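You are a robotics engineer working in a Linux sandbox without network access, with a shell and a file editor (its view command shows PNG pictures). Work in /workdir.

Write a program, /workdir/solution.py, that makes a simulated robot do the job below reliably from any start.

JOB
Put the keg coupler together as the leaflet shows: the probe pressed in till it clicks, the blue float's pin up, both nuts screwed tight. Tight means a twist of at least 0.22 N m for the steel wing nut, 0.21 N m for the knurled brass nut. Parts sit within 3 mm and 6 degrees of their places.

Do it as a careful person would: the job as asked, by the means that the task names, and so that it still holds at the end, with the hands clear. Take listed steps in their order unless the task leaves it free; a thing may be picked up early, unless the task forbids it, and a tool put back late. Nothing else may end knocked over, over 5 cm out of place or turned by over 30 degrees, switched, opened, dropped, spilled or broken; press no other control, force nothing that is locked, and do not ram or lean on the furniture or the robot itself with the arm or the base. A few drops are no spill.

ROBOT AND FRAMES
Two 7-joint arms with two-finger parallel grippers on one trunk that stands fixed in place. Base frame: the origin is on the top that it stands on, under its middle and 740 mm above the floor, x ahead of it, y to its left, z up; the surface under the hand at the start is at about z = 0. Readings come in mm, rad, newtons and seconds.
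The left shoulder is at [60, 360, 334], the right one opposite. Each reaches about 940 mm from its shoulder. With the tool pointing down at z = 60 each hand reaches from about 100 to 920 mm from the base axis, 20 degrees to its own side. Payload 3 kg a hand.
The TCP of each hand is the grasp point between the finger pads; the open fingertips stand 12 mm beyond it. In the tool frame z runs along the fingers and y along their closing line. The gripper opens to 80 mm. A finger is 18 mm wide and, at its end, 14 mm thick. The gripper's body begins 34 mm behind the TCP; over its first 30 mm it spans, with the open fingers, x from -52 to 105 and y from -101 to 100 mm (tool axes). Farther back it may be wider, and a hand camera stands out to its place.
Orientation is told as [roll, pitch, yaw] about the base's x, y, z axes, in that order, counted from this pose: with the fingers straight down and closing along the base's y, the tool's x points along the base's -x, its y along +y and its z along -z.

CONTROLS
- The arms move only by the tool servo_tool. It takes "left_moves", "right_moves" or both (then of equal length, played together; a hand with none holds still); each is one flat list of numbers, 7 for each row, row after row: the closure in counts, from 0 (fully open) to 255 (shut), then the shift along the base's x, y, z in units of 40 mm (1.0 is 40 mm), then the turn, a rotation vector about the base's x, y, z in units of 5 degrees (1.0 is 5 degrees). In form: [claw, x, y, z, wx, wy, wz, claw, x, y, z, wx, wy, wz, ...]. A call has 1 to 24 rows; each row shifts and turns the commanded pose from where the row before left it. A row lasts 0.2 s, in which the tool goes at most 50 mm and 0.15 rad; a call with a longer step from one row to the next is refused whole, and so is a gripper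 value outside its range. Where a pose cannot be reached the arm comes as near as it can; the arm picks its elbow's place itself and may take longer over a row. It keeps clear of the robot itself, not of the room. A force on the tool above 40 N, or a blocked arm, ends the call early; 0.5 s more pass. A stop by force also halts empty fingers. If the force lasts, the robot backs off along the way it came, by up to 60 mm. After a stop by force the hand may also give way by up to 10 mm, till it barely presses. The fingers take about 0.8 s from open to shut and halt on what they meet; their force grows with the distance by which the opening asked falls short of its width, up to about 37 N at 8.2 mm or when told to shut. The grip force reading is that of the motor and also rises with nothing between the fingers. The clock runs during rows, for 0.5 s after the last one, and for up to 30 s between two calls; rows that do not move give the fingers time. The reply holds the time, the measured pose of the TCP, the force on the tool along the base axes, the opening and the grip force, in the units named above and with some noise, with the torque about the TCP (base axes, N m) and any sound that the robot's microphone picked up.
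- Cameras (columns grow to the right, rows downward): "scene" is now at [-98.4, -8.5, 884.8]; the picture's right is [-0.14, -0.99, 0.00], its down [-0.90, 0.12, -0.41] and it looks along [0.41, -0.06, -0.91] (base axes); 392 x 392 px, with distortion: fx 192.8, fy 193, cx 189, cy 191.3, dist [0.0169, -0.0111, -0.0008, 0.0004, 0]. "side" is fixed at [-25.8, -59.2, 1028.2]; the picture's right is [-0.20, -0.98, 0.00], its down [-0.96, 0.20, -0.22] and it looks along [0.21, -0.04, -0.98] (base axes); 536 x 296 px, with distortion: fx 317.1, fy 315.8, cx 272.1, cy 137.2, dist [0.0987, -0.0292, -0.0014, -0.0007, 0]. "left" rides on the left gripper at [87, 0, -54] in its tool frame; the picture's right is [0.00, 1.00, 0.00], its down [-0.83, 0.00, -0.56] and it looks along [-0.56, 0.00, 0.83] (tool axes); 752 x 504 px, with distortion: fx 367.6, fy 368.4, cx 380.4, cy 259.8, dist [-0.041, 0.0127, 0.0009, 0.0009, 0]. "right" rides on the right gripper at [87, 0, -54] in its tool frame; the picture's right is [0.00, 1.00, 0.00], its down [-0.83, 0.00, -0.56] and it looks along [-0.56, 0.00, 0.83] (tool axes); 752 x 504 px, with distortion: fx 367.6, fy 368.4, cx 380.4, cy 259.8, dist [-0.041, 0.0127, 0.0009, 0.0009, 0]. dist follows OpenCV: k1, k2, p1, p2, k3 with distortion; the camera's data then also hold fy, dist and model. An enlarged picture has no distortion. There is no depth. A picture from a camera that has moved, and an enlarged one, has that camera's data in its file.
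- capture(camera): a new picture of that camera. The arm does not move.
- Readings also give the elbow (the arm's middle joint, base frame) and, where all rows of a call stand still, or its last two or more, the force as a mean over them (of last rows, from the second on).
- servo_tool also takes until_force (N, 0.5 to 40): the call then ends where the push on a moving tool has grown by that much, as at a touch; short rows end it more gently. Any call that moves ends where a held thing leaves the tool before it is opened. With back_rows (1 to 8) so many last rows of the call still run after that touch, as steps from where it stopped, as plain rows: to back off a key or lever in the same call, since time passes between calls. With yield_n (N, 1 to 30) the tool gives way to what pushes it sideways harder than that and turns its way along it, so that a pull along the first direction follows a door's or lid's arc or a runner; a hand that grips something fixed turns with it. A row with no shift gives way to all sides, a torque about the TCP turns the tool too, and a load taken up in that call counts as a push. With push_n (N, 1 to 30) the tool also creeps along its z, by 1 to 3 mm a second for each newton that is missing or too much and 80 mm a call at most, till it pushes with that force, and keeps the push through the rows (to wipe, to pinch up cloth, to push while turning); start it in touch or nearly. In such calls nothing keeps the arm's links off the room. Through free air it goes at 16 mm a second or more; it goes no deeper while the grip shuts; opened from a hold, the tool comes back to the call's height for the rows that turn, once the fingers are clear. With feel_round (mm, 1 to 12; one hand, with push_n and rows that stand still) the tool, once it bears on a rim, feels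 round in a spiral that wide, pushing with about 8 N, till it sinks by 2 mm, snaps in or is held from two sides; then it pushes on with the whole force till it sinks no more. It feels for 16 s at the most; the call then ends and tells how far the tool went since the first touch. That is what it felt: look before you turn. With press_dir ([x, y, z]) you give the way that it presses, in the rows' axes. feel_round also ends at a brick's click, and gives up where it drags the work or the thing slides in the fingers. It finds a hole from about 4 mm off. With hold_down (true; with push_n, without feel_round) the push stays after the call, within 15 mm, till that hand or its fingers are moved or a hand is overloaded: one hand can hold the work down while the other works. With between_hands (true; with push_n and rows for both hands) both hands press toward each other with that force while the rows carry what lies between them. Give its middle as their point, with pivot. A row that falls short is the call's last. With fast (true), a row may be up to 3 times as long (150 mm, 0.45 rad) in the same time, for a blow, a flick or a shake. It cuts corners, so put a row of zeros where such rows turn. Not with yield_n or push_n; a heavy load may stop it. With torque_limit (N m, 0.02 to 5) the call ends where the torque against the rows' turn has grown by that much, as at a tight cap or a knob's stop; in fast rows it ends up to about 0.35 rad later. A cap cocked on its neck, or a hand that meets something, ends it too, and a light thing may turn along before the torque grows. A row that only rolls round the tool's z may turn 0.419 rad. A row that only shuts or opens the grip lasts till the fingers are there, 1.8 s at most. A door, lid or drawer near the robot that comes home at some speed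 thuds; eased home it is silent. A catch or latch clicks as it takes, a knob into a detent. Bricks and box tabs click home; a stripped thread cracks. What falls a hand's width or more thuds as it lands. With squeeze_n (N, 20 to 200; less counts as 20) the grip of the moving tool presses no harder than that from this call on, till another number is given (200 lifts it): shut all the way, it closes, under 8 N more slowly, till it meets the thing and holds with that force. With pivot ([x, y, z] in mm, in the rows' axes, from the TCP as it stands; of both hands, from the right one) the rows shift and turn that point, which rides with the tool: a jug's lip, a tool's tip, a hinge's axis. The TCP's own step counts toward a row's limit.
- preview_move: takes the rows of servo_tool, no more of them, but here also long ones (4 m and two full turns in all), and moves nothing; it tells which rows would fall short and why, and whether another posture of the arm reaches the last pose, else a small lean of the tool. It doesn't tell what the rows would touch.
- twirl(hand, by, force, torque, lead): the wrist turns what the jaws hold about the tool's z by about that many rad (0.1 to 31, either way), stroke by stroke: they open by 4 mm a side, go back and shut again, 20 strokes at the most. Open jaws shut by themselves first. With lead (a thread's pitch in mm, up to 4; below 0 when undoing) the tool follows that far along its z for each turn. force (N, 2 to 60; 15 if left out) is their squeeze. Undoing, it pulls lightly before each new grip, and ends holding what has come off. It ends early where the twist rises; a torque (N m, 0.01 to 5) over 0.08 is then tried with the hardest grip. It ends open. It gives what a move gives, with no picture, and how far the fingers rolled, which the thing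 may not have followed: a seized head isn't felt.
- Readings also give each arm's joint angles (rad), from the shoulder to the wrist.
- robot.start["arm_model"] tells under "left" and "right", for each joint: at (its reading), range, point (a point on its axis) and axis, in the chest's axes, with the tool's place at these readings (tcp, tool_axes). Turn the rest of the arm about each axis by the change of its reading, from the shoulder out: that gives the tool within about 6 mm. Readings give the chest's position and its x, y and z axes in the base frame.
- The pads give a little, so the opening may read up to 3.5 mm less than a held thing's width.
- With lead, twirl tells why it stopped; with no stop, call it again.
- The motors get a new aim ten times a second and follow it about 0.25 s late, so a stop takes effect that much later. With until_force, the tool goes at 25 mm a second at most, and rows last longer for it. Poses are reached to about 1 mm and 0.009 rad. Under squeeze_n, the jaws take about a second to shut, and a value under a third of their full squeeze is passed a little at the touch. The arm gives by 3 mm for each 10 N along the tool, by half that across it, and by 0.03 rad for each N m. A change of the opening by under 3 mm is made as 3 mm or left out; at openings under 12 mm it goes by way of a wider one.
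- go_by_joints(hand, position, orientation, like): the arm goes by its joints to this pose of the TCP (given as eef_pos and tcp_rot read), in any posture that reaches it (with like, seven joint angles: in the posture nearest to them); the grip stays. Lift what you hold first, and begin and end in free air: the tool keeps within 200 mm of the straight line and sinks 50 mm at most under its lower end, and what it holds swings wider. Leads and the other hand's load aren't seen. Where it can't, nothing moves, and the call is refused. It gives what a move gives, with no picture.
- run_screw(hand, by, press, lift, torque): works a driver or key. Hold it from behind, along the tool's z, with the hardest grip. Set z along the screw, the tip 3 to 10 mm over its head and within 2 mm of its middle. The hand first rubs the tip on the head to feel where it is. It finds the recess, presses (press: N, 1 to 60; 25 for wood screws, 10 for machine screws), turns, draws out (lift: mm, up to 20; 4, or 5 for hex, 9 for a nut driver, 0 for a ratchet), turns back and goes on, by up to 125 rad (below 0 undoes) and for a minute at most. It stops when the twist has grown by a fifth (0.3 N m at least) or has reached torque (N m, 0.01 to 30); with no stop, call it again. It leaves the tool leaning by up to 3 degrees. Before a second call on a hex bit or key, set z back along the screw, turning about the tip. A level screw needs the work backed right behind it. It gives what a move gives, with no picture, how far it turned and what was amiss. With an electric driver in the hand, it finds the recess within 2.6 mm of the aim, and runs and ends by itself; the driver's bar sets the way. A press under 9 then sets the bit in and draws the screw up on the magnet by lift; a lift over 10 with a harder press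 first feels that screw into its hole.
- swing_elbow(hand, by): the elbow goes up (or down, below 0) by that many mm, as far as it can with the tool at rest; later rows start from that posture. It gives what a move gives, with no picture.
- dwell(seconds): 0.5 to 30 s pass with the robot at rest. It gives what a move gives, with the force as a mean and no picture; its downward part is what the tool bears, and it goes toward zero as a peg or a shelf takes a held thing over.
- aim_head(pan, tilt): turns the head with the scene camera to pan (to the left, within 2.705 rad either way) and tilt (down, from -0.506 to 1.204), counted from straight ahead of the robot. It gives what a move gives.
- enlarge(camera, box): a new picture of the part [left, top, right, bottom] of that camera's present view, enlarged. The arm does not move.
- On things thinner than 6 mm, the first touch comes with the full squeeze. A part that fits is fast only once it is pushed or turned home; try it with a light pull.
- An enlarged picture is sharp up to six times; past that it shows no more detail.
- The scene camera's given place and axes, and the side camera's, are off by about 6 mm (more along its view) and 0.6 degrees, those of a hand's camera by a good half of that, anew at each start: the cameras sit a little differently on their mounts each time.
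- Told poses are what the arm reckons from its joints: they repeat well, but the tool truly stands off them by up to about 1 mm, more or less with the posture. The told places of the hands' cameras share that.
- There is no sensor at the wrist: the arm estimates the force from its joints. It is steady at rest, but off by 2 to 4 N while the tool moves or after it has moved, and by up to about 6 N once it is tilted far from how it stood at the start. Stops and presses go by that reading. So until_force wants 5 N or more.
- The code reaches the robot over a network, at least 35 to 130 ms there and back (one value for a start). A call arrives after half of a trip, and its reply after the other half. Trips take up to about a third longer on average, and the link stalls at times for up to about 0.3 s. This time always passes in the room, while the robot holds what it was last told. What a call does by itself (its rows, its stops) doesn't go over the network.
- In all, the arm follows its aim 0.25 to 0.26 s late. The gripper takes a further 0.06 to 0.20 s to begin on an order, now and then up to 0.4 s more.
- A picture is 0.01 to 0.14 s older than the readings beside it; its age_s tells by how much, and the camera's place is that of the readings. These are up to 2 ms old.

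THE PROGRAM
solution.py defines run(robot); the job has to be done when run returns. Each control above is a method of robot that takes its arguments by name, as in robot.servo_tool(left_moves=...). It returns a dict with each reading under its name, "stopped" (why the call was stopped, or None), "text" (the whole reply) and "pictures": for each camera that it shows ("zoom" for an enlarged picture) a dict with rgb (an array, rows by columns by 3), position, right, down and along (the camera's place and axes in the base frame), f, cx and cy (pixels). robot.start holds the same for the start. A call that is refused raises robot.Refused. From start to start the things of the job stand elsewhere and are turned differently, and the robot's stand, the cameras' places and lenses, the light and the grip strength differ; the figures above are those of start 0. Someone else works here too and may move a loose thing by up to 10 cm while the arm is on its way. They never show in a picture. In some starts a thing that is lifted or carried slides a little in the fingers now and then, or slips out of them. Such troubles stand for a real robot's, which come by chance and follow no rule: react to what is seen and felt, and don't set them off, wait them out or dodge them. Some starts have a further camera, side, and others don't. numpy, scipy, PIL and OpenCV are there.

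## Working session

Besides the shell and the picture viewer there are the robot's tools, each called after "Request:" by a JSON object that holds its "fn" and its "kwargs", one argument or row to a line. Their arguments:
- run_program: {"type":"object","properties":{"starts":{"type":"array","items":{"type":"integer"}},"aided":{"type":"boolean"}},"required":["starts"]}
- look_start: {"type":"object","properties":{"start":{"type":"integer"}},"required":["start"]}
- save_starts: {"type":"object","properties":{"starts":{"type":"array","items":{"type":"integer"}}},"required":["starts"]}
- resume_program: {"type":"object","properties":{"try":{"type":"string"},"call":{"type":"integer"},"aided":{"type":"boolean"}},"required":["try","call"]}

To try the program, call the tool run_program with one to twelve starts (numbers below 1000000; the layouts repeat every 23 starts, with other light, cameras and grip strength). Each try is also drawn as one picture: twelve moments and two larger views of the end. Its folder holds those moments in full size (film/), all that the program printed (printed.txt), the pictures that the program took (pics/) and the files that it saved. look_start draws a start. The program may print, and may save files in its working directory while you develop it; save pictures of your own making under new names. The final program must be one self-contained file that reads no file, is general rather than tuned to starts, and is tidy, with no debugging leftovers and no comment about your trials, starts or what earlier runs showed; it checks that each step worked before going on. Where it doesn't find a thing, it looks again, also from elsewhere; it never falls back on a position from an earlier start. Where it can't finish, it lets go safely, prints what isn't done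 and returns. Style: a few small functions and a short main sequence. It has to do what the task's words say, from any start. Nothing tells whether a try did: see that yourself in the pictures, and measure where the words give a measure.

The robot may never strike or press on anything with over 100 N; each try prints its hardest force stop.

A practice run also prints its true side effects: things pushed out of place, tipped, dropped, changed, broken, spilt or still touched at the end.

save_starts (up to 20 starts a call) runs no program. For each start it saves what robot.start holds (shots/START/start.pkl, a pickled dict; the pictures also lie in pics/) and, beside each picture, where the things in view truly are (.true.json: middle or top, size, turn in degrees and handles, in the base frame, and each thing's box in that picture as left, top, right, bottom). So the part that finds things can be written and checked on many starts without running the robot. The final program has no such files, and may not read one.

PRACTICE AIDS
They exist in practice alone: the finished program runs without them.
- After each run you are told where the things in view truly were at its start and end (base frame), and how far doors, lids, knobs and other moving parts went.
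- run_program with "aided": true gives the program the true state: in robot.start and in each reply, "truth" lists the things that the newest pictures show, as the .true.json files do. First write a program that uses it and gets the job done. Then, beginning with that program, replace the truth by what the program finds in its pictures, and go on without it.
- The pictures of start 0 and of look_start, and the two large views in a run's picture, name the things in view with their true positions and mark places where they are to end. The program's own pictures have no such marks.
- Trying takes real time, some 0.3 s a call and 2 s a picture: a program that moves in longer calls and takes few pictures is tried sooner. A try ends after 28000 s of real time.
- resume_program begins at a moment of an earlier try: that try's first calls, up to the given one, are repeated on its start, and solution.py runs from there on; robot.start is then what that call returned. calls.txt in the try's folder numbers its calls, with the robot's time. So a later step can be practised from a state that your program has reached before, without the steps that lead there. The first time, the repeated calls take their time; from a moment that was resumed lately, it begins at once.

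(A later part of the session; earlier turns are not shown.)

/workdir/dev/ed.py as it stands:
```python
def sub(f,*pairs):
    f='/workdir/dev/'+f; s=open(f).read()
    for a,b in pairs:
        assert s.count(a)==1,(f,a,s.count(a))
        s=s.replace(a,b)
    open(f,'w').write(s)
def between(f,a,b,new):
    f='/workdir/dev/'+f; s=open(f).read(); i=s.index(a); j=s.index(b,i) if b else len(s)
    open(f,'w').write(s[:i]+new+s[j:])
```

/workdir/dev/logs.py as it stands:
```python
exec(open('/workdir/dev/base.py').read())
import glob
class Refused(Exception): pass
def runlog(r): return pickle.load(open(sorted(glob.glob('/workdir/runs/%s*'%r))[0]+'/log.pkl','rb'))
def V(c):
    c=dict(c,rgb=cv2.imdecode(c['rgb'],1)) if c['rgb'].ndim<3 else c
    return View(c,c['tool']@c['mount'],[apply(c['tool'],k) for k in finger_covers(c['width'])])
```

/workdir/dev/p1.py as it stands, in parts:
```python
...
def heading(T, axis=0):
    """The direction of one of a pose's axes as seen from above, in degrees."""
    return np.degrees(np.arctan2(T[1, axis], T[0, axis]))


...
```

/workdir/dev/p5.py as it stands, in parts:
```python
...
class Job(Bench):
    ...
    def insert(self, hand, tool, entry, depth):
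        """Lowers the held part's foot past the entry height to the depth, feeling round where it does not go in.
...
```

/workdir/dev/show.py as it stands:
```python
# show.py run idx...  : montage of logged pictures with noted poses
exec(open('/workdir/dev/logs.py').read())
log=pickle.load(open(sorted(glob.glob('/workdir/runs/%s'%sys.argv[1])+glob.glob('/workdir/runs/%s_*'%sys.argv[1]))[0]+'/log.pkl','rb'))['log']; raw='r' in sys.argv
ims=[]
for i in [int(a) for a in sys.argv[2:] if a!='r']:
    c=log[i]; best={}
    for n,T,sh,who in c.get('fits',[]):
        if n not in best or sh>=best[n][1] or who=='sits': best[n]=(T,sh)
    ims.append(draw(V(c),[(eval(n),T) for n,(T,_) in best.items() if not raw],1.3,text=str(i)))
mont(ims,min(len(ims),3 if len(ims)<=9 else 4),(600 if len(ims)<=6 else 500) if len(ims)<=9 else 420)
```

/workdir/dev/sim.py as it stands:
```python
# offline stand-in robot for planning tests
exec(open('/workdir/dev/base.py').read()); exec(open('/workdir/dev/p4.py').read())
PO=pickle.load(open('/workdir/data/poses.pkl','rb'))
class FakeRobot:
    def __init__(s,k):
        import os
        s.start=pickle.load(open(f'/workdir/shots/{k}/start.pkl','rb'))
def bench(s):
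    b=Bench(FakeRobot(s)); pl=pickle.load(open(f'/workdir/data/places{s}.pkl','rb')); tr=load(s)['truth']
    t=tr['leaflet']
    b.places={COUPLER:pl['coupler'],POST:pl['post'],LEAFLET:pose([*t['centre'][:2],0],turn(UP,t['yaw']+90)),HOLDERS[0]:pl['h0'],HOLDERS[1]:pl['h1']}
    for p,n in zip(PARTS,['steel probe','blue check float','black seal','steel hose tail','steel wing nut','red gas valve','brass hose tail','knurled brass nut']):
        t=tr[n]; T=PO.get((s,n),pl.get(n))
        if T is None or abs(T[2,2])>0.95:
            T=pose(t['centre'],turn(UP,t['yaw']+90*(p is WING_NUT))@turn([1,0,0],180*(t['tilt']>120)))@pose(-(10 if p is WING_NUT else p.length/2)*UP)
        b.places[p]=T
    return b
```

```bash
cd /workdir/dev; cat > /tmp/e.py <<'E'
import sys; sys.path.insert(0,'/workdir/dev')
from ed import *
between('p4.py','''        """Ways to come down on a part and grip it''','''            swing, lean''','''        """Ways to come down on a part and grip it; a lying part may be gripped askew, which turns it.

        A wing nut that has to be turned is best taken by its wing tips; lying with one wing up, by its two faces.
        """
        T, ways = self.places[part], []
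        upright = abs(T[2, 2]) > 0.95
        along = heading(T, 0 if upright else 2)
        if upright:
            grips = [*product(range(0, 360, 9), [0], part.holds)]
        elif part.round:
            grips = [*product([0, 180], [0, 15, -15, 30, -30], part.holds)]
        else:
            grips = [*product([90, 270], [0], [(part.length / 2, part.length, 10)])]
        if not part.round and T[2, 2] < 0.95 and abs(T[2, 1]) < 0.2:
            grips += product([0, 180], [0], [(15, 57, -5)])
        for (yaw, skew, (height, thickness, cost)), pitch in product(grips, range(-60, 61, 10)):
''')
E
python3 /tmp/e.py; OMP_NUM_THREADS=1 python3 /tmp/w3.py; ls ../runs/034_start16/*.pkl; ./res 034_start16 267 mount WING_NUT
```

```text
t180 r0.00 | take 27 w30 lean-129 z14 | lay 36 t115 r0.26 drop37 | NONE
t180 r0.00 | take 27 w57 lean-129 z14 | lay 11 t99 r-0.00 drop0 | take 3 w57 lean-79 z22 | put 1
t180 r0.00 | take 24 w57 lean-129 z14 | lay 11 t99 r-0.00 drop0 | take 3 w57 lean79 z22 | put 1
t180 r0.00 | take 39 w30 lean-141 z18 | lay 30 t125 r0.01 drop26 | take 10 w57 lean115 z46 | put 9
t89 r0.44 | take 18 w17 lean-45 z22 | lay 3 t89 r-0.02 drop0 | take 0 w57 lean79 z22 | put 1
t89 r0.44 | take 18 w17 lean-64 z22 | lay 3 t90 r-0.02 drop0 | take -0 w57 lean80 z22 | put 1
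t89 r-0.44 | take 19 w17 lean88 z21 | lay 3 t89 r-0.00 drop0 | take 0 w57 lean79 z22 | put 1
t89 r0.00 | take 5 w57 lean89 z22 | put 2
../runs/034_start16/c0.pkl
../runs/034_start16/c101.pkl
../runs/034_start16/c116.pkl
../runs/034_start16/c163.pkl
../runs/034_start16/c209.pkl
../runs/034_start16/c247.pkl
../runs/034_start16/c267.pkl
../runs/034_start16/c384.pkl
../runs/034_start16/c386.pkl
../runs/034_start16/c388.pkl
../runs/034_start16/c390.pkl
../runs/034_start16/c392.pkl
../runs/034_start16/c394.pkl
../runs/034_start16/c396.pkl
../runs/034_start16/c398.pkl
../runs/034_start16/c400.pkl
../runs/034_start16/c8.pkl
../runs/034_start16/log.pkl
```

```bash
cd /workdir/dev; sed -i 's/\[(15, 57, -5)\]/[(15, 57, -12)]/' p4.py; ./res 034_start16 267 mount WING_NUT
```

```text
(no output)
```

Request:
{"fn": "resume_program", "kwargs": {
  "try": "034_start16",
  "call": 267,
  "aided": true
}}

```text
start 16: the program ran to its end; ended at 1884 s after 539 calls; force stops 0; side effects: none; picture: runs/035_start16/film.png
truly, at the start (base frame, mm): steel hose tail middle [200.0, -247.0, 43.0], turned 103.0 degrees; red gas valve middle [298.0, -241.0, 10.0], turned 161.0 degrees; brass hose tail middle [212.0, -296.0, 39.0], turned 103.0 degrees; steel probe middle [261.0, 88.0, 13.0], turned -77.0 degrees; steel wing nut middle [165.0, 138.0, 10.0], turned -149.0 degrees; knurled brass nut middle [437.0, -40.0, 10.0], turned 180.0 degrees; leaflet middle [596.0, -237.0, 133.0], turned -87.0 degrees; beer parts holder middle [300.0, 233.0, 16.0], turned -99.0 degrees; gas parts holder middle [200.0, -247.0, 17.0], turned -77.0 degrees
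truly, at the end (base frame, mm): black seal middle [330.0, -50.0, 124.0], turned 90.0 degrees; steel hose tail middle [330.0, -50.0, 144.0], turned 121.0 degrees; red gas valve middle [330.0, -110.0, 85.0], turned -141.0 degrees; brass hose tail middle [331.0, -110.0, 109.0], turned 9.0 degrees; steel probe middle [330.0, -50.0, 82.0], turned -33.0 degrees; steel wing nut middle [330.0, -50.0, 126.0], turned -175.0 degrees; knurled brass nut middle [330.0, -110.0, 92.0], turned 180.0 degrees
Done.
```

```bash
cd /workdir/runs/035_start16; grep -v "find_part\|hardest" notes.txt | cut -c1-190 | head -70; grep -c find_part notes.txt
```

```text
[0 c0] STEP mount WING_NUT t 0
[47 c63] plan take L 30.91 [199.2  72.3  15.3][-0.15  0.31 -0.94] w 71.0 t 0.0
[49 c72] take loc WING_NUT [197.9  74.1  20.7][-0.  0. -1.] d[-0.2 -0.3  0.2] v2 0.47 p0.91 err[-0.1  0.1  1.9] tilt180
[50 c79] grip WING_NUT L [ 4.   0.1 -4.3][-0.36 -0.01  0.93] d[-0.1 -0.2 -0.1] bias -0.21 w 55.6 [0.35, 0.35] err[ 0.  -0.5  1.7] tilt180
[50 c79] plan lay L 24.8 [442.3 180.9  59.4][-0.73 -0.27 -0.63] w 69.6 t 0
[97 c147] plan take R -7.37 [439.1 178.8  24.8][ 0.16  0.06 -0.98] w 71.0 t 0.0
[99 c157] take loc WING_NUT [453.5 184.4  14.7][-0.94 -0.33  0.01] d[-1.   0.3 -3.2] v2 0.34 p0.46 err[ 1.2  0.5 -0.2] tilt90
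[100 c164] grip WING_NUT R [-14.6  -0.1   9.1][ 0.99  0.   -0.17] d[-0.4  0.7 -0.5] bias -0.42 w 55.9 [0.29, 0.29] err[0.8 0.4 0.6] tilt90
[100 c164] plan put R 0.9 [325.6 -45.3 140. ][ 0.62 -0.76 -0.17] w 65.9 t 0
[101 c169] grip WING_NUT R [-14.6  -0.1   9.1][ 0.99  0.   -0.17] d[-0.  0. -0.] bias -0.36 w 55.9 [0.64, 0.63] err[-0.9 -0.2 -0.9] tilt0
[101 c177] insert WING_NUT entry 167.47 depth 121.0 off [-0.4  0.6] foot 121.04 calls 8
[103 c190] sits fit WING_NUT [330.2 -50.2 121.7][-0.  0.  1.] d[ 0. -0.  0.] v2 0.43 p0.79 err[ 0.2 -0.1 -0.6] tilt0
[103 c190] STEP tighten WING_NUT t 1294.7
[103 c192] plan tighten L 7.64 [330.4 -50.  136.5][ 0.  0. -1.] w 76 t 180
[103 c193] POSTURE off 0.17 travel<go<approach
[103 c240] EVENT move<screw<wind stopped in row 23 (left hand): the torque grew by the amount asked; the commanded pose is now the measured one
[103 c246] EVENT move<screw<wind stopped in row 5 (left hand): the torque grew by the amount asked; the commanded pose is now the measured one
[105 c256] sits fit WING_NUT [330.3 -49.9 116.1][-0.  0.  1.] d[ 0.  0. -0.] v2 0.46 p0.82 err[ 0.3  0.1 -1.2] tilt0
[105 c256] STEP mount VALVE t 1432.4
[105 c258] plan take L 1.35 [ 298.  -240.8   26.3][ 0.  0. -1.] w 33.0 t 0.0
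[107 c266] take loc VALVE [ 298.4 -241.1    0.9][0. 0. 1.] d[ 0.4 -0.2  1.1] v2 0.66 p0.91 err[ 0.4 -0.1  0.9] tilt0
[108 c273] grip VALVE L [ 0.   0.2 25.9][-0.01 -0.01 -1.  ] d[-0.1 -0.2 -0.1] bias -0.86 w 16.5 [0.49, 0.49] err[ 0.  -0.1  0.9] tilt1
[108 c273] plan put L 4.86 [ 330.6 -110.   105.4][-0.01 -0.   -1.  ] w 26.5 t 0
[110 c280] check_base fit PORT [ 330.3 -110.5    1.1][0.   0.01 1.  ] d[-0.1  0.2  1.1] v2 0.6 p0.88 
[111 c281] grip VALVE L [ 0.   0.2 25.9][-0.01 -0.01 -1.  ] d[-0.  0. -0.] bias -0.75 w 16.5 [0.42, 0.42] err[ 0.5 -0.4  1.2] tilt1
[111 c286] insert VALVE entry 90.0 depth 76.5 off [0.4 0.8] foot 76.63 calls 5
[113 c296] sits fit VALVE.crown [ 330.4 -109.6   75.8][-0.  0.  1.] d[ 0. -0. -0.] v2 0.61 p0.65 err[0.4 0.4 0.8] tilt0
[113 c296] STEP mount BRASS_TAIL t 1494.4
[113 c298] plan take L 4.89 [ 212.  -295.4   49.2][-0.11 -0.13 -0.98] w 23.2 t 0.0
[115 c306] take loc BRASS_TAIL [ 212.  -295.7   21.3][0. 0. 1.] d[0.4 0.  0.1] v2 0.37 p0.40 err[0.  0.3 1.1] tilt0
[116 c313] grip BRASS_TAIL L [ 3.6 -0.1 27.7][-0.16  0.   -0.99] d[-0.   0.1 -0. ] bias 0.66 w 7.8 [0.46, 0.46] err[0.1 0.  0.8] tilt0
[116 c313] plan put L 1.13 [ 331.  -110.1  122. ][-0.12  0.11 -0.99] w 17.8 t 0
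[118 c320] check_base fit VALVE.crown [ 330.8 -109.8   76. ][-0.  0.  1.] d[ 0.4 -0.1  0.2] v2 0.6 p0.79 err[0.8 0.3 1. ] tilt0
[119 c321] grip BRASS_TAIL L [ 3.7 -0.1 27.8][-0.16  0.   -0.99] d[ 0. -0.  0.] bias 0.73 w 7.8 [0.42, 0.42] err[ 0.6 -0.3  1. ] tilt1
[119 c325] insert BRASS_TAIL entry 95.99 depth 91.0 off [ 0.2 -0.5] foot 91.61 calls 4
[121 c335] sits fit BRASS_TAIL.crown [ 330.8 -109.9   91.4][ 0. -0.  1.] d[-0. -0. -0.] v2 0.39 p0.39 err[-0.1  0.1  1.1] tilt0
[121 c335] STEP mount BRASS_NUT t 1550.5
[121 c337] plan take R 7.79 [436.1 -39.4  20.4][ 0.  0. -1.] w 45.0 t 0.0
[122 c346] take loc BRASS_NUT [435.7 -40.2   1.3][0. 0. 1.] d[-0.4 -0.8 -0.1] v1 0.39 p0.37 err[-1.3 -0.2  1.1] tilt0
[123 c353] grip BRASS_NUT R [ 0.1  0.  19.1][-0.01 -0.   -1.  ] d[-0.2  0.5 -0.3] bias -0.24 w 30.3 [0.45, 0.45] err[-0.8 -0.6  0.7] tilt0
[123 c353] plan put R 2.83 [ 330.8 -110.   109.6][ 0.01  0.01 -1.  ] w 40.3 t 0
[125 c360] check_base fit BRASS_TAIL.crown [ 330.2 -109.9   90.8][-0. -0.  1.] d[-0.7 -0.  -0.6] v2 0.41 p0.34 err[-0.8  0.1  0.5] tilt0
[126 c361] grip BRASS_NUT R [ 0.1 -0.  19.1][-0.01 -0.   -1.  ] d[-0.  0. -0.] bias -0.16 w 30.3 [0.34, 0.34] err[-0.3 -0.7  0.5] tilt0
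[126 c368] insert BRASS_NUT entry 128.28 depth 87.5 off [-0.7 -0.3] foot 88.25 calls 7
[128 c381] sits fit BRASS_NUT [ 330.4 -110.    88.2][-0.  0.  1.] d[ 0. -0.  0.] v2 0.49 p0.52 err[0.4 0.  1. ] tilt0
[128 c381] STEP tighten BRASS_NUT t 1623.1
[128 c383] plan tighten L 11.3 [ 330.3 -110.   105. ][ 0.  0. -1.] w 44 t 60
[128 c429] EVENT wind<tighten<attempt fingers rolled: 0.297 | strokes: 1
[128 c471] EVENT wind<tighten<attempt fingers rolled: 0.297 | strokes: 1
[128 c513] EVENT wind<tighten<attempt fingers rolled: 0.017 | strokes: 2 | stopped: the twist at the wrist rose to the torque asked for
[128 c519] EVENT move<screw<wind stopped in row 3 (left hand): the torque grew by the amount asked; the commanded pose is now the measured one
[128 c525] EVENT wind<tighten<attempt fingers rolled: 0.017 | strokes: 2 | stopped: the twist at the wrist rose to the torque asked for
[130 c534] sits fit BRASS_NUT [ 330.1 -109.9   82.2][ 0.   -0.01  1.  ] d[-0.1 -0.  -0. ] v2 0.32 p0.53 err[ 0.2 -0.1 -0. ] tilt0
[130 c534] STEP finish t 1874.9
[130 c539] END real 1806.96 cpu 789.79 robot 1883.7 {'servo_tool': [327.0, 496.0], 'go_by_joints': [78.0, 114.0], 'capture': [20.0, 17.0], 'enlarge': [110.0, 352.0], 'twirl': [4.0, 46.0]}
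222
```

```bash
cd /workdir/runs/035_start16; grep "find_part loc WING" notes.txt | awk '{for(i=1;i<=NF;i++) if($i=="v1" && $(i+1)>0.27) print}' | cut -c1-190; cd /workdir/dev; OMP_NUM_THREADS=1 python3 show.py 035_start16 4 49 54 97 98 99 100
```

```text
[5 c15] find_part loc WING_NUT [198.3  73.4  -0.4][0. 0. 1.] d[-0.5 -0.4 -0. ] v1 0.35 p0.87 err[ 0.3 -0.6 -1.7] tilt180
[5 c15] find_part loc WING_NUT [198.7  73.9  20.5][-0.  0. -1.] d[-0.   0.2 -0. ] v1 0.39 p0.85 err[ 0.7 -0.1  1.7] tilt180
[8 c18] find_part loc WING_NUT [199.1  74.4  22.2][ 0. -0. -1.] d[ 0.8  1.  -0. ] v1 0.4 p0.88 err[1.1 0.4 3.5] tilt180
[8 c18] find_part loc WING_NUT [198.4  73.4  -0. ][0. 0. 1.] d[ 0.1 -0.  -0. ] v1 0.35 p0.86 err[ 0.4 -0.6 -1.3] tilt180
[11 c21] find_part loc WING_NUT [198.3  73.4  -0. ][0. 0. 1.] d[ 0.7 -2.6 -0. ] v1 0.34 p0.86 err[ 0.3 -0.6 -1.3] tilt180
[11 c21] find_part loc WING_NUT [198.7  74.   20.5][ 0. -0. -1.] d[ 1.1 -2.1 -0. ] v1 0.41 p0.88 err[ 0.7 -0.   1.7] tilt180
[15 c25] find_part loc WING_NUT [290.5 -69.4  24.1][ 1.   -0.    0.08] d[-4.9 -9.6  1.7] v1 0.35 p0.92 err[ 101.2 -143.4   14.7] tilt180
[19 c31] find_part loc WING_NUT [198.6  72.4  -0.2][0. 0. 1.] d[ 0.  -0.9 -0. ] v1 0.3 p0.82 err[ 0.6 -1.6 -1.4] tilt180
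[19 c31] find_part loc WING_NUT [198.8  73.9  20.5][ 0. -0. -1.] d[0.2 0.6 0. ] v1 0.41 p0.87 err[ 0.8 -0.1  1.8] tilt180
[22 c34] find_part loc WING_NUT [198.9  74.3  22.1][ 0. -0. -1.] d[0.6 1.  0. ] v1 0.42 p0.87 err[0.9 0.3 3.3] tilt180
[22 c34] find_part loc WING_NUT [198.5  73.3   0. ][0. 0. 1.] d[ 0.2 -0.1  0. ] v1 0.31 p0.84 err[ 0.5 -0.7 -1.2] tilt180
[25 c37] find_part loc WING_NUT [198.1  73.1  -0. ][0. 0. 1.] d[ 0.6 -2.  -0. ] v1 0.29 p0.86 err[ 0.1 -0.9 -1.3] tilt180
[25 c37] find_part loc WING_NUT [198.8  73.9  20.5][ 0. -0. -1.] d[ 1.3 -1.2  0. ] v1 0.41 p0.89 err[ 0.8 -0.1  1.8] tilt180
[28 c40] find_part loc WING_NUT [ 270.2 -121.2   22.2][1.   0.   0.08] d[ 0.   0.5 -0.1] v1 0.36 p0.92 err[  81.  -195.1   12.9] tilt180
[29 c41] find_part loc WING_NUT [270.7 -91.   22.4][ 0.99 -0.    0.13] d[1.1 0.4 0.5] v1 0.33 p0.35 err[  81.4 -165.    13.5] tilt180
[30 c42] find_part loc WING_NUT [270.8 -56.2  21.7][ 0.99 -0.    0.13] d[ 0.5 -0.2 -0.2] v1 0.33 p0.37 err[  81.5 -130.2   12.8] tilt180
[33 c47] find_part loc WING_NUT [198.8  71.6   0.7][0. 0. 1.] d[ 1.6 -2.4  0. ] v1 0.3 p0.78 err[ 0.8 -2.4 -0.5] tilt180
[33 c47] find_part loc WING_NUT [199.5  73.   20.5][ 0. -0. -1.] d[ 2.3 -1.  -0. ] v1 0.37 p0.67 err[ 1.5 -1.   1.7] tilt180
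[36 c50] find_part loc WING_NUT [199.6  73.1  20.6][-0.  0. -1.] d[ 0.7  0.8 -0. ] v1 0.37 p0.68 err[ 1.6 -0.9  1.9] tilt180
[36 c50] find_part loc WING_NUT [198.8  71.3   0. ][0. 0. 1.] d[-0.1 -1.1  0. ] v1 0.29 p0.79 err[ 0.8 -2.7 -1.2] tilt180
[37 c51] find_part loc WING_NUT [199.5  73.   20.5][-0.  0. -1.] d[ 2.7 -3.7 -0. ] v1 0.38 p0.68 err[ 1.5 -1.   1.8] tilt180
[37 c51] find_part loc WING_NUT [198.7  71.3   0. ][0. 0. 1.] d[ 1.9 -5.5  0. ] v1 0.28 p0.78 err[ 0.7 -2.7 -1.2] tilt180
[39 c53] find_part loc WING_NUT [199.5  73.1  20.5][-0.  0. -1.] d[ 2.1 -0.2  0. ] v1 0.38 p0.68 err[ 1.5 -0.9  1.8] tilt180
[43 c57] find_part loc WING_NUT [291.7 -57.1  22.7][ 1.   -0.   -0.02] d[-6.5  7.8 -0.5] v1 0.36 p0.83 err[ 102.5 -131.1   12.5] tilt180
[47 c63] find_part loc WING_NUT [196.7  73.9  -0.6][0. 0. 1.] d[0.9 0.7 0. ] v1 0.37 p0.84 err[-1.3 -0.1 -1.8] tilt180
[47 c63] find_part loc WING_NUT [198.1  74.4  20.5][ 0. -0. -1.] d[2.3 1.2 0. ] v1 0.44 p0.79 err[0.1 0.4 1.8] tilt180
[55 c99] find_part loc WING_NUT [454.1 184.1  18. ][-0.94 -0.33 -0.  ] d[-1.2 -0.3  3. ] v1 0.4 p0.57 err[1.8 0.2 3. ] tilt90
[58 c102] find_part loc WING_NUT [454.2 184.2  17.5][-0.94 -0.33 -0.  ] d[-1.2 -0.3  2.5] v1 0.4 p0.55 err[1.9 0.3 2.5] tilt90
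[59 c103] find_part loc WING_NUT [453.9 184.1  18.5][-0.94 -0.33 -0.  ] d[-0.3  4.   3.4] v1 0.4 p0.56 err[1.7 0.1 3.4] tilt90
[61 c105] find_part loc WING_NUT [454.  184.1  18.2][-0.94 -0.33 -0.  ] d[0.6 0.3 2.3] v1 0.4 p0.58 err[1.8 0.2 3.2] tilt90
[62 c106] find_part loc WING_NUT [454.2 184.2  17.5][-0.94 -0.33 -0.  ] d[ 0.4 -2.6  4.7] v1 0.4 p0.56 err[1.9 0.3 2.5] tilt90
[63 c107] find_part loc WING_NUT [293.  174.5  16.1][-0.15 -0.99 -0.07] d[-0.3  0.  -0. ] v1 0.4 p0.94 err[-152.2  -15.2    0.5] tilt90
[78 c124] find_part loc WING_NUT [ 270.  -121.    22.6][1.   0.01 0.08] d[0.6 0.5 0.3] v1 0.31 p0.93 err[-165.3 -301.9    8.3] tilt90
[80 c126] find_part loc WING_NUT [270.6 -99.9  22.4][0.99 0.   0.13] d[0.2 0.8 0.5] v1 0.4 p0.52 err[-164.8 -280.9    8.5] tilt90
[83 c131] find_part loc WING_NUT [453.9 183.8  18.3][-0.94 -0.33 -0.  ] d[-4.6  0.9  3.2] v1 0.41 p0.54 err[ 1.6 -0.1  3.2] tilt90
[86 c134] find_part loc WING_NUT [453.9 183.7  18.1][-0.94 -0.33 -0.  ] d[-3.4 -1.   3.1] v1 0.41 p0.55 err[ 1.6 -0.1  3.1] tilt90
[89 c137] find_part loc WING_NUT [454.  183.6  18. ][-0.94 -0.33 -0.  ] d[-1.4  1.7  4. ] v1 0.41 p0.56 err[ 1.7 -0.2  2.9] tilt90
[97 c147] find_part loc WING_NUT [454.4 184.1  18. ][-0.94 -0.33 -0.  ] d[-1.7 -0.6  3. ] v1 0.44 p0.61 err[2.2 0.2 3. ] tilt90
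```

View /tmp/m.png

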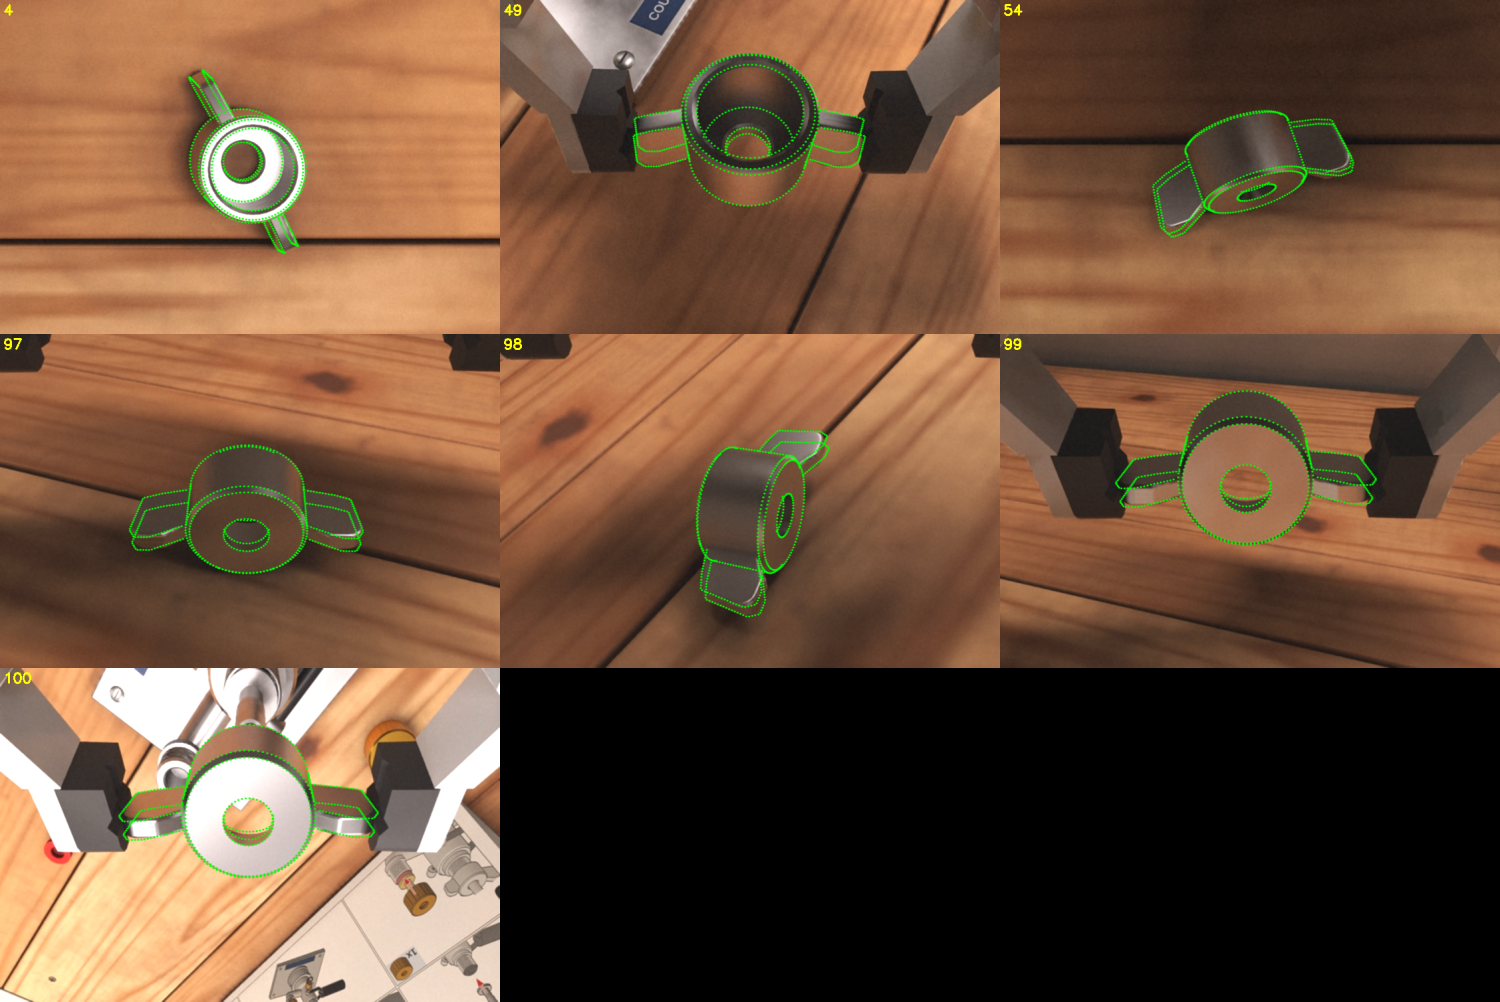

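```bash
cd /workdir/dev; ./mk x_log.py
```

```text
(no output)
```

Request:
{"fn": "run_program", "kwargs": {
  "starts": [115,116,117,118,119,120,121,122,123,124,125,126],
  "aided": true
}}

```text
start 115: the program ran to its end; ended at 1139 s after 700 calls; force stops 0; side effects: none; picture: runs/036_start115/film.png
truly, at the start (base frame, mm): black seal middle [263.0, 147.0, 28.0], turned 58.0 degrees; steel hose tail middle [236.0, -261.0, 43.0], turned 81.0 degrees; red gas valve middle [136.0, -187.0, 10.0], turned 71.0 degrees; brass hose tail middle [228.0, -310.0, 39.0], turned 81.0 degrees; steel probe middle [269.0, -114.0, 20.0], turned -5.0 degrees; steel wing nut middle [469.0, 35.0, 10.0], turned -178.0 degrees; knurled brass nut middle [238.0, -128.0, 10.0], turned -143.0 degrees; leaflet middle [542.0, -266.0, 133.0], turned -88.0 degrees; beer parts holder middle [290.0, 189.0, 16.0], turned -122.0 degrees; gas parts holder middle [236.0, -261.0, 17.0], turned -99.0 degrees
truly, at the end (base frame, mm): blue check float middle [330.0, -50.0, 103.0], turned 161.0 degrees; black seal middle [330.0, -50.0, 124.0], turned 27.0 degrees; steel hose tail middle [330.0, -51.0, 144.0], turned 130.0 degrees; red gas valve middle [330.0, -110.0, 85.0], turned 8.0 degrees; brass hose tail middle [331.0, -110.0, 109.0], turned -13.0 degrees; steel probe middle [330.0, -50.0, 82.0], turned 160.0 degrees; steel wing nut middle [330.0, -50.0, 126.0], turned 178.0 degrees; knurled brass nut middle [330.0, -110.0, 92.0], turned 139.0 degrees
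Done.

start 116: the program ran to its end; ended at 1351 s after 793 calls; force stops 0; side effects: none; picture: runs/036_start116/film.png
truly, at the start (base frame, mm): steel hose tail middle [195.0, -144.0, 43.0], turned 71.0 degrees; brass hose tail middle [179.0, -191.0, 39.0], turned 71.0 degrees; steel probe middle [151.0, 245.0, 13.0], turned 154.0 degrees; steel wing nut middle [335.0, 188.0, 10.0], turned -93.0 degrees; knurled brass nut middle [378.0, 100.0, 10.0], turned 173.0 degrees; leaflet middle [526.0, -237.0, 133.0], turned -84.0 degrees
truly, at the end (base frame, mm): blue check float middle [330.0, -50.0, 103.0], turned -22.0 degrees; black seal middle [330.0, -50.0, 124.0], turned 30.0 degrees; steel hose tail middle [330.0, -50.0, 144.0], turned 81.0 degrees; red gas valve middle [330.0, -109.0, 85.0], turned -26.0 degrees; brass hose tail middle [330.0, -109.0, 109.0], turned 72.0 degrees; steel probe middle [330.0, -50.0, 82.0], turned -179.0 degrees; steel wing nut middle [330.0, -50.0, 126.0], turned -154.0 degrees; knurled brass nut middle [330.0, -110.0, 92.0], turned 95.0 degrees
mount steel probe - something is in the way of the fingers
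Done.

start 117: the program ran to its end; ended at 1359 s after 833 calls; force stops 0; side effects: none; picture: runs/036_start117/film.png
truly, at the start (base frame, mm): black seal middle [281.0, 136.0, 28.0], turned 107.0 degrees; steel hose tail middle [247.0, -264.0, 43.0], turned 122.0 degrees; red gas valve middle [235.0, -47.0, 10.0], turned 11.0 degrees; brass hose tail middle [274.0, -307.0, 39.0], turned 122.0 degrees; steel probe middle [429.0, 40.0, 13.0], turned 40.0 degrees; steel wing nut middle [431.0, 206.0, 10.0], turned -136.0 degrees; knurled brass nut middle [364.0, -238.0, 10.0], turned -25.0 degrees; leaflet middle [550.0, -250.0, 133.0], turned -91.0 degrees
truly, at the end (base frame, mm): black seal middle [330.0, -50.0, 124.0], turned 89.0 degrees; steel hose tail middle [331.0, -50.0, 144.0], turned 131.0 degrees; red gas valve middle [330.0, -110.0, 85.0], turned 33.0 degrees; brass hose tail middle [330.0, -110.0, 109.0], turned 163.0 degrees; steel probe middle [330.0, -50.0, 82.0], turned -145.0 degrees; steel wing nut middle [330.0, -50.0, 126.0], turned 173.0 degrees; knurled brass nut middle [330.0, -110.0, 92.0], turned 14.0 degrees
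mount steel probe - the right arm was stopped on its way
Done.

start 118: the program ran to its end; ended at 1090 s after 650 calls; force stops 0; side effects: none; picture: runs/036_start118/film.png
truly, at the start (base frame, mm): blue check float middle [214.0, -26.0, 13.0], turned -148.0 degrees; black seal middle [276.0, 131.0, 28.0], turned 65.0 degrees; steel hose tail middle [285.0, -307.0, 43.0], turned 62.0 degrees; red gas valve middle [222.0, 40.0, 10.0], turned 120.0 degrees; brass hose tail middle [262.0, -352.0, 39.0], turned 62.0 degrees; steel probe middle [250.0, 311.0, 13.0], turned 64.0 degrees; steel wing nut middle [448.0, 21.0, 10.0], turned -137.0 degrees; knurled brass nut middle [159.0, -262.0, 10.0], turned 55.0 degrees; gas parts holder middle [285.0, -307.0, 17.0], turned -118.0 degrees; leaflet middle [564.0, -250.0, 133.0], turned -94.0 degrees; beer parts holder middle [297.0, 177.0, 16.0], turned -115.0 degrees
truly, at the end (base frame, mm): blue check float middle [330.0, -50.0, 103.0], turned -150.0 degrees; black seal middle [330.0, -50.0, 124.0], turned 10.0 degrees; steel hose tail middle [330.0, -50.0, 144.0], turned 100.0 degrees; red gas valve middle [330.0, -110.0, 85.0], turned -162.0 degrees; brass hose tail middle [330.0, -110.0, 109.0], turned 77.0 degrees; steel probe middle [330.0, -50.0, 82.0], turned 115.0 degrees; steel wing nut middle [330.0, -50.0, 125.0], turned 160.0 degrees; knurled brass nut middle [330.0, -110.0, 92.0], turned -47.0 degrees
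Done.

start 119: the program ran to its end; ended at 1047 s after 653 calls; force stops 0; side effects: none; picture: runs/036_start119/film.png
truly, at the start (base frame, mm): blue check float middle [484.0, 56.0, 13.0], turned -13.0 degrees; black seal middle [317.0, 180.0, 28.0], turned 124.0 degrees; steel hose tail middle [335.0, -237.0, 43.0], turned 64.0 degrees; red gas valve middle [437.0, -204.0, 10.0], turned -121.0 degrees; brass hose tail middle [313.0, -282.0, 39.0], turned 64.0 degrees; steel probe middle [215.0, -23.0, 13.0], turned 159.0 degrees; steel wing nut middle [318.0, 79.0, 10.0], turned -117.0 degrees; knurled brass nut middle [433.0, -276.0, 10.0], turned -98.0 degrees; leaflet middle [595.0, -263.0, 133.0], turned -95.0 degrees; gas parts holder middle [335.0, -237.0, 17.0], turned -116.0 degrees; beer parts holder middle [289.0, 221.0, 16.0], turned -56.0 degrees
truly, at the end (base frame, mm): blue check float middle [380.0, -51.0, 103.0], turned -35.0 degrees; black seal middle [380.0, -50.0, 124.0], turned 100.0 degrees; steel hose tail middle [380.0, -50.0, 144.0], turned 101.0 degrees; red gas valve middle [380.0, -110.0, 85.0], turned -132.0 degrees; brass hose tail middle [380.0, -110.0, 109.0], turned 96.0 degrees; steel probe middle [380.0, -50.0, 82.0], turned -156.0 degrees; steel wing nut middle [380.0, -50.0, 126.0], turned 173.0 degrees; knurled brass nut middle [380.0, -110.0, 92.0], turned -138.0 degrees
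Done.

start 120: the program ran to its end; ended at 1232 s after 723 calls; force stops 0; side effects: none; picture: runs/036_start120/film.png
truly, at the start (base frame, mm): black seal middle [216.0, 144.0, 28.0], turned 81.0 degrees; steel hose tail middle [314.0, -280.0, 43.0], turned 99.0 degrees; red gas valve middle [178.0, -29.0, 10.0], turned 103.0 degrees; brass hose tail middle [322.0, -329.0, 39.0], turned 99.0 degrees; steel probe middle [200.0, 46.0, 13.0], turned -145.0 degrees; steel wing nut middle [476.0, 119.0, 10.0], turned 5.0 degrees; knurled brass nut middle [450.0, -256.0, 10.0], turned 63.0 degrees; leaflet middle [612.0, -263.0, 133.0], turned -92.0 degrees; gas parts holder middle [314.0, -280.0, 17.0], turned -81.0 degrees
truly, at the end (base frame, mm): black seal middle [330.0, -50.0, 124.0], turned 33.0 degrees; steel hose tail middle [329.0, -50.0, 144.0], turned 139.0 degrees; red gas valve middle [330.0, -109.0, 85.0], turned 102.0 degrees; brass hose tail middle [330.0, -109.0, 109.0], turned 167.0 degrees; steel probe middle [330.0, -50.0, 82.0], turned -37.0 degrees; steel wing nut middle [330.0, -50.0, 126.0], turned -146.0 degrees; knurled brass nut middle [330.0, -110.0, 92.0], turned 21.0 degrees
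mount steel hose tail - stopped in row 3 (left hand): the held thing left the tool; the commanded pose is now the measured one
Done.

start 121: the program ran to its end; ended at 1094 s after 645 calls; force stops 0; side effects: none; picture: runs/036_start121/film.png
truly, at the start (base frame, mm): black seal middle [144.0, 8.0, 28.0], turned 90.0 degrees; steel hose tail middle [120.0, -137.0, 43.0], turned 119.0 degrees; red gas valve middle [361.0, -3.0, 18.0], turned -11.0 degrees; brass hose tail middle [144.0, -181.0, 39.0], turned 119.0 degrees; steel probe middle [245.0, -37.0, 15.0], turned -86.0 degrees; steel wing nut middle [347.0, 138.0, 10.0], turned 48.0 degrees; knurled brass nut middle [387.0, 57.0, 10.0], turned -180.0 degrees; leaflet middle [566.0, -248.0, 133.0], turned -104.0 degrees
truly, at the end (base frame, mm): black seal middle [330.0, -50.0, 124.0], turned 100.0 degrees; steel hose tail middle [330.0, -50.0, 144.0], turned 139.0 degrees; red gas valve middle [331.0, -109.0, 85.0], turned -61.0 degrees; brass hose tail middle [331.0, -110.0, 109.0], turned -171.0 degrees; steel probe middle [330.0, -50.0, 82.0], turned 135.0 degrees; steel wing nut middle [330.0, -50.0, 126.0], turned -16.0 degrees; knurled brass nut middle [330.0, -110.0, 92.0], turned 174.0 degrees
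Done.

start 122: the program ran to its end; ended at 1085 s after 689 calls; force stops 0; side effects: none; picture: runs/036_start122/film.png
truly, at the start (base frame, mm): black seal middle [169.0, 92.0, 28.0], turned 121.0 degrees; steel hose tail middle [301.0, -280.0, 43.0], turned 121.0 degrees; red gas valve middle [249.0, -154.0, 10.0], turned 1.0 degrees; brass hose tail middle [326.0, -323.0, 39.0], turned 121.0 degrees; steel probe middle [368.0, 109.0, 13.0], turned 47.0 degrees; steel wing nut middle [266.0, 109.0, 10.0], turned 118.0 degrees; knurled brass nut middle [443.0, -70.0, 10.0], turned -7.0 degrees; black linen tray middle [440.0, -660.0, 18.0], turned -90.0 degrees; leaflet middle [602.0, -258.0, 133.0], turned -85.0 degrees; gas parts holder middle [301.0, -280.0, 17.0], turned -59.0 degrees; yellow tea towel middle [209.0, -726.0, 25.0], its own corners [[202.0, -689.0, 1.0], [239.0, -615.0, 13.0], [174.0, -676.0, 1.0], [172.0, -875.0, 1.0]], 21% lying open
truly, at the end (base frame, mm): black seal middle [330.0, -50.0, 124.0], turned 120.0 degrees; steel hose tail middle [331.0, -50.0, 144.0], turned 150.0 degrees; red gas valve middle [330.0, -109.0, 85.0], turned 41.0 degrees; brass hose tail middle [330.0, -109.0, 109.0], turned -123.0 degrees; steel probe middle [330.0, -50.0, 82.0], turned 121.0 degrees; steel wing nut middle [330.0, -50.0, 126.0], turned 51.0 degrees; knurled brass nut middle [330.0, -110.0, 92.0], turned -126.0 degrees
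mount knurled brass nut - it is not where it was
Done.

start 123: the program ran to its end; ended at 1226 s after 706 calls; force stops 0; side effects: none; picture: runs/036_start123/film.png
truly, at the start (base frame, mm): blue check float middle [137.0, 36.0, 13.0], turned -111.0 degrees; black seal middle [199.0, 127.0, 28.0], turned 72.0 degrees; steel hose tail middle [359.0, -299.0, 43.0], turned 119.0 degrees; red gas valve middle [378.0, -9.0, 18.0], turned -157.0 degrees; brass hose tail middle [383.0, -343.0, 39.0], turned 119.0 degrees; steel probe middle [387.0, 104.0, 13.0], turned 114.0 degrees; steel wing nut middle [433.0, -77.0, 10.0], turned -12.0 degrees; knurled brass nut middle [201.0, -109.0, 10.0], turned -119.0 degrees; leaflet middle [593.0, -257.0, 133.0], turned -91.0 degrees; gas parts holder middle [359.0, -299.0, 17.0], turned -61.0 degrees; black linen tray middle [440.0, -660.0, 18.0], turned -90.0 degrees; beer parts holder middle [215.0, 175.0, 16.0], turned -108.0 degrees
truly, at the end (base frame, mm): blue check float middle [330.0, -50.0, 103.0], turned -166.0 degrees; black seal middle [330.0, -50.0, 124.0], turned 59.0 degrees; steel hose tail middle [330.0, -50.0, 144.0], turned 128.0 degrees; red gas valve middle [330.0, -110.0, 85.0], turned 130.0 degrees; brass hose tail middle [330.0, -110.0, 109.0], turned 97.0 degrees; steel probe middle [330.0, -50.0, 82.0], turned 125.0 degrees; steel wing nut middle [330.0, -50.0, 126.0], turned -85.0 degrees; knurled brass nut middle [330.0, -110.0, 92.0], turned 162.0 degrees
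Done.

start 124: the program ran to its end; ended at 1023 s after 641 calls; force stops 0; side effects: none; picture: runs/036_start124/film.png
truly, at the start (base frame, mm): blue check float middle [437.0, 80.0, 13.0], turned 148.0 degrees; black seal middle [233.0, 118.0, 28.0], turned 125.0 degrees; steel hose tail middle [244.0, -240.0, 43.0], turned 57.0 degrees; red gas valve middle [244.0, 27.0, 10.0], turned 73.0 degrees; brass hose tail middle [217.0, -282.0, 39.0], turned 57.0 degrees; steel probe middle [112.0, 186.0, 13.0], turned -139.0 degrees; steel wing nut middle [469.0, 244.0, 10.0], turned 155.0 degrees; knurled brass nut middle [408.0, -190.0, 10.0], turned 70.0 degrees; leaflet middle [603.0, -251.0, 133.0], turned -85.0 degrees; beer parts holder middle [204.0, 159.0, 16.0], turned -55.0 degrees; gas parts holder middle [244.0, -240.0, 17.0], turned -123.0 degrees
truly, at the end (base frame, mm): blue check float middle [380.0, -50.0, 103.0], turned 156.0 degrees; black seal middle [380.0, -50.0, 124.0], turned 153.0 degrees; steel hose tail middle [380.0, -50.0, 144.0], turned 118.0 degrees; red gas valve middle [380.0, -109.0, 85.0], turned 49.0 degrees; brass hose tail middle [380.0, -109.0, 109.0], turned 89.0 degrees; steel probe middle [380.0, -50.0, 82.0], turned -155.0 degrees; steel wing nut middle [380.0, -50.0, 125.0], turned 94.0 degrees; knurled brass nut middle [380.0, -110.0, 92.0], turned 63.0 degrees
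Done.

start 125: the program ran to its end; ended at 1210 s after 694 calls; force stops 0; side effects: none; picture: runs/036_start125/film.png
truly, at the start (base frame, mm): blue check float middle [348.0, 229.0, 13.0], turned -35.0 degrees; black seal middle [291.0, 112.0, 28.0], turned 99.0 degrees; steel hose tail middle [313.0, -246.0, 43.0], turned 100.0 degrees; red gas valve middle [164.0, -267.0, 10.0], turned 53.0 degrees; brass hose tail middle [322.0, -295.0, 39.0], turned 100.0 degrees; steel probe middle [247.0, -62.0, 15.0], turned 151.0 degrees; steel wing nut middle [158.0, 106.0, 10.0], turned 70.0 degrees; knurled brass nut middle [399.0, -222.0, 10.0], turned -76.0 degrees; leaflet middle [549.0, -259.0, 133.0], turned -93.0 degrees; beer parts holder middle [284.0, 161.0, 16.0], turned -81.0 degrees; gas parts holder middle [313.0, -246.0, 17.0], turned -80.0 degrees
truly, at the end (base frame, mm): blue check float middle [330.0, -49.0, 103.0], turned -51.0 degrees; black seal middle [330.0, -50.0, 124.0], turned 80.0 degrees; steel hose tail middle [330.0, -50.0, 144.0], turned 101.0 degrees; red gas valve middle [331.0, -110.0, 85.0], turned -57.0 degrees; brass hose tail middle [330.0, -111.0, 109.0], turned 126.0 degrees; steel probe middle [330.0, -50.0, 82.0], turned -45.0 degrees; steel wing nut middle [330.0, -50.0, 125.0], turned -20.0 degrees; knurled brass nut middle [330.0, -110.0, 92.0], turned -127.0 degrees
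mount steel wing nut - it is not where it was
Done.

start 126: the program ran to its end; ended at 1322 s after 672 calls; force stops 0; side effects: none; picture: runs/036_start126/film.png
truly, at the start (base frame, mm): blue check float middle [219.0, 53.0, 6.0], turned -148.0 degrees; steel hose tail middle [154.0, -195.0, 43.0], turned 97.0 degrees; red gas valve middle [179.0, 0.0, 10.0], turned -177.0 degrees; brass hose tail middle [160.0, -245.0, 39.0], turned 97.0 degrees; steel probe middle [82.0, 135.0, 13.0], turned -113.0 degrees; steel wing nut middle [335.0, 181.0, 10.0], turned -64.0 degrees; knurled brass nut middle [334.0, -250.0, 10.0], turned 119.0 degrees; leaflet middle [527.0, -257.0, 133.0], turned -91.0 degrees
truly, at the end (base frame, mm): blue check float middle [330.0, -50.0, 103.0], turned 166.0 degrees; steel hose tail middle [331.0, -50.0, 144.0], turned 88.0 degrees; red gas valve middle [439.0, 159.0, 6.0], turned -169.0 degrees; brass hose tail middle [160.0, -245.0, 39.0], turned 97.0 degrees; steel probe middle [330.0, -50.0, 82.0], turned 116.0 degrees; steel wing nut middle [330.0, -50.0, 126.0], turned -95.0 degrees; knurled brass nut middle [334.0, -250.0, 10.0], turned 119.0 degrees
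mount red valve - it is not properly in the fingers
mount red valve - it is not properly in the fingers
mount red valve - the robot finds no way for the right arm
mount red valve - no free way for the right arm
mount red valve - no free way for the right arm
mount red valve - no free way for the right arm
mount red valve - no free way for the right arm
mount red valve - no free way for the right arm
mount red valve - no free way for the right arm
mount red valve - no free way for the right arm
finish - no free way for the right arm
finish - no free way for the right arm
finish - no free way for the right arm
finish - no free way for the right arm
finish - no free way for the right arm
Not done: mount red valve, mount brass hose tail, mount knurled brass nut, tighten knurled brass nut
```

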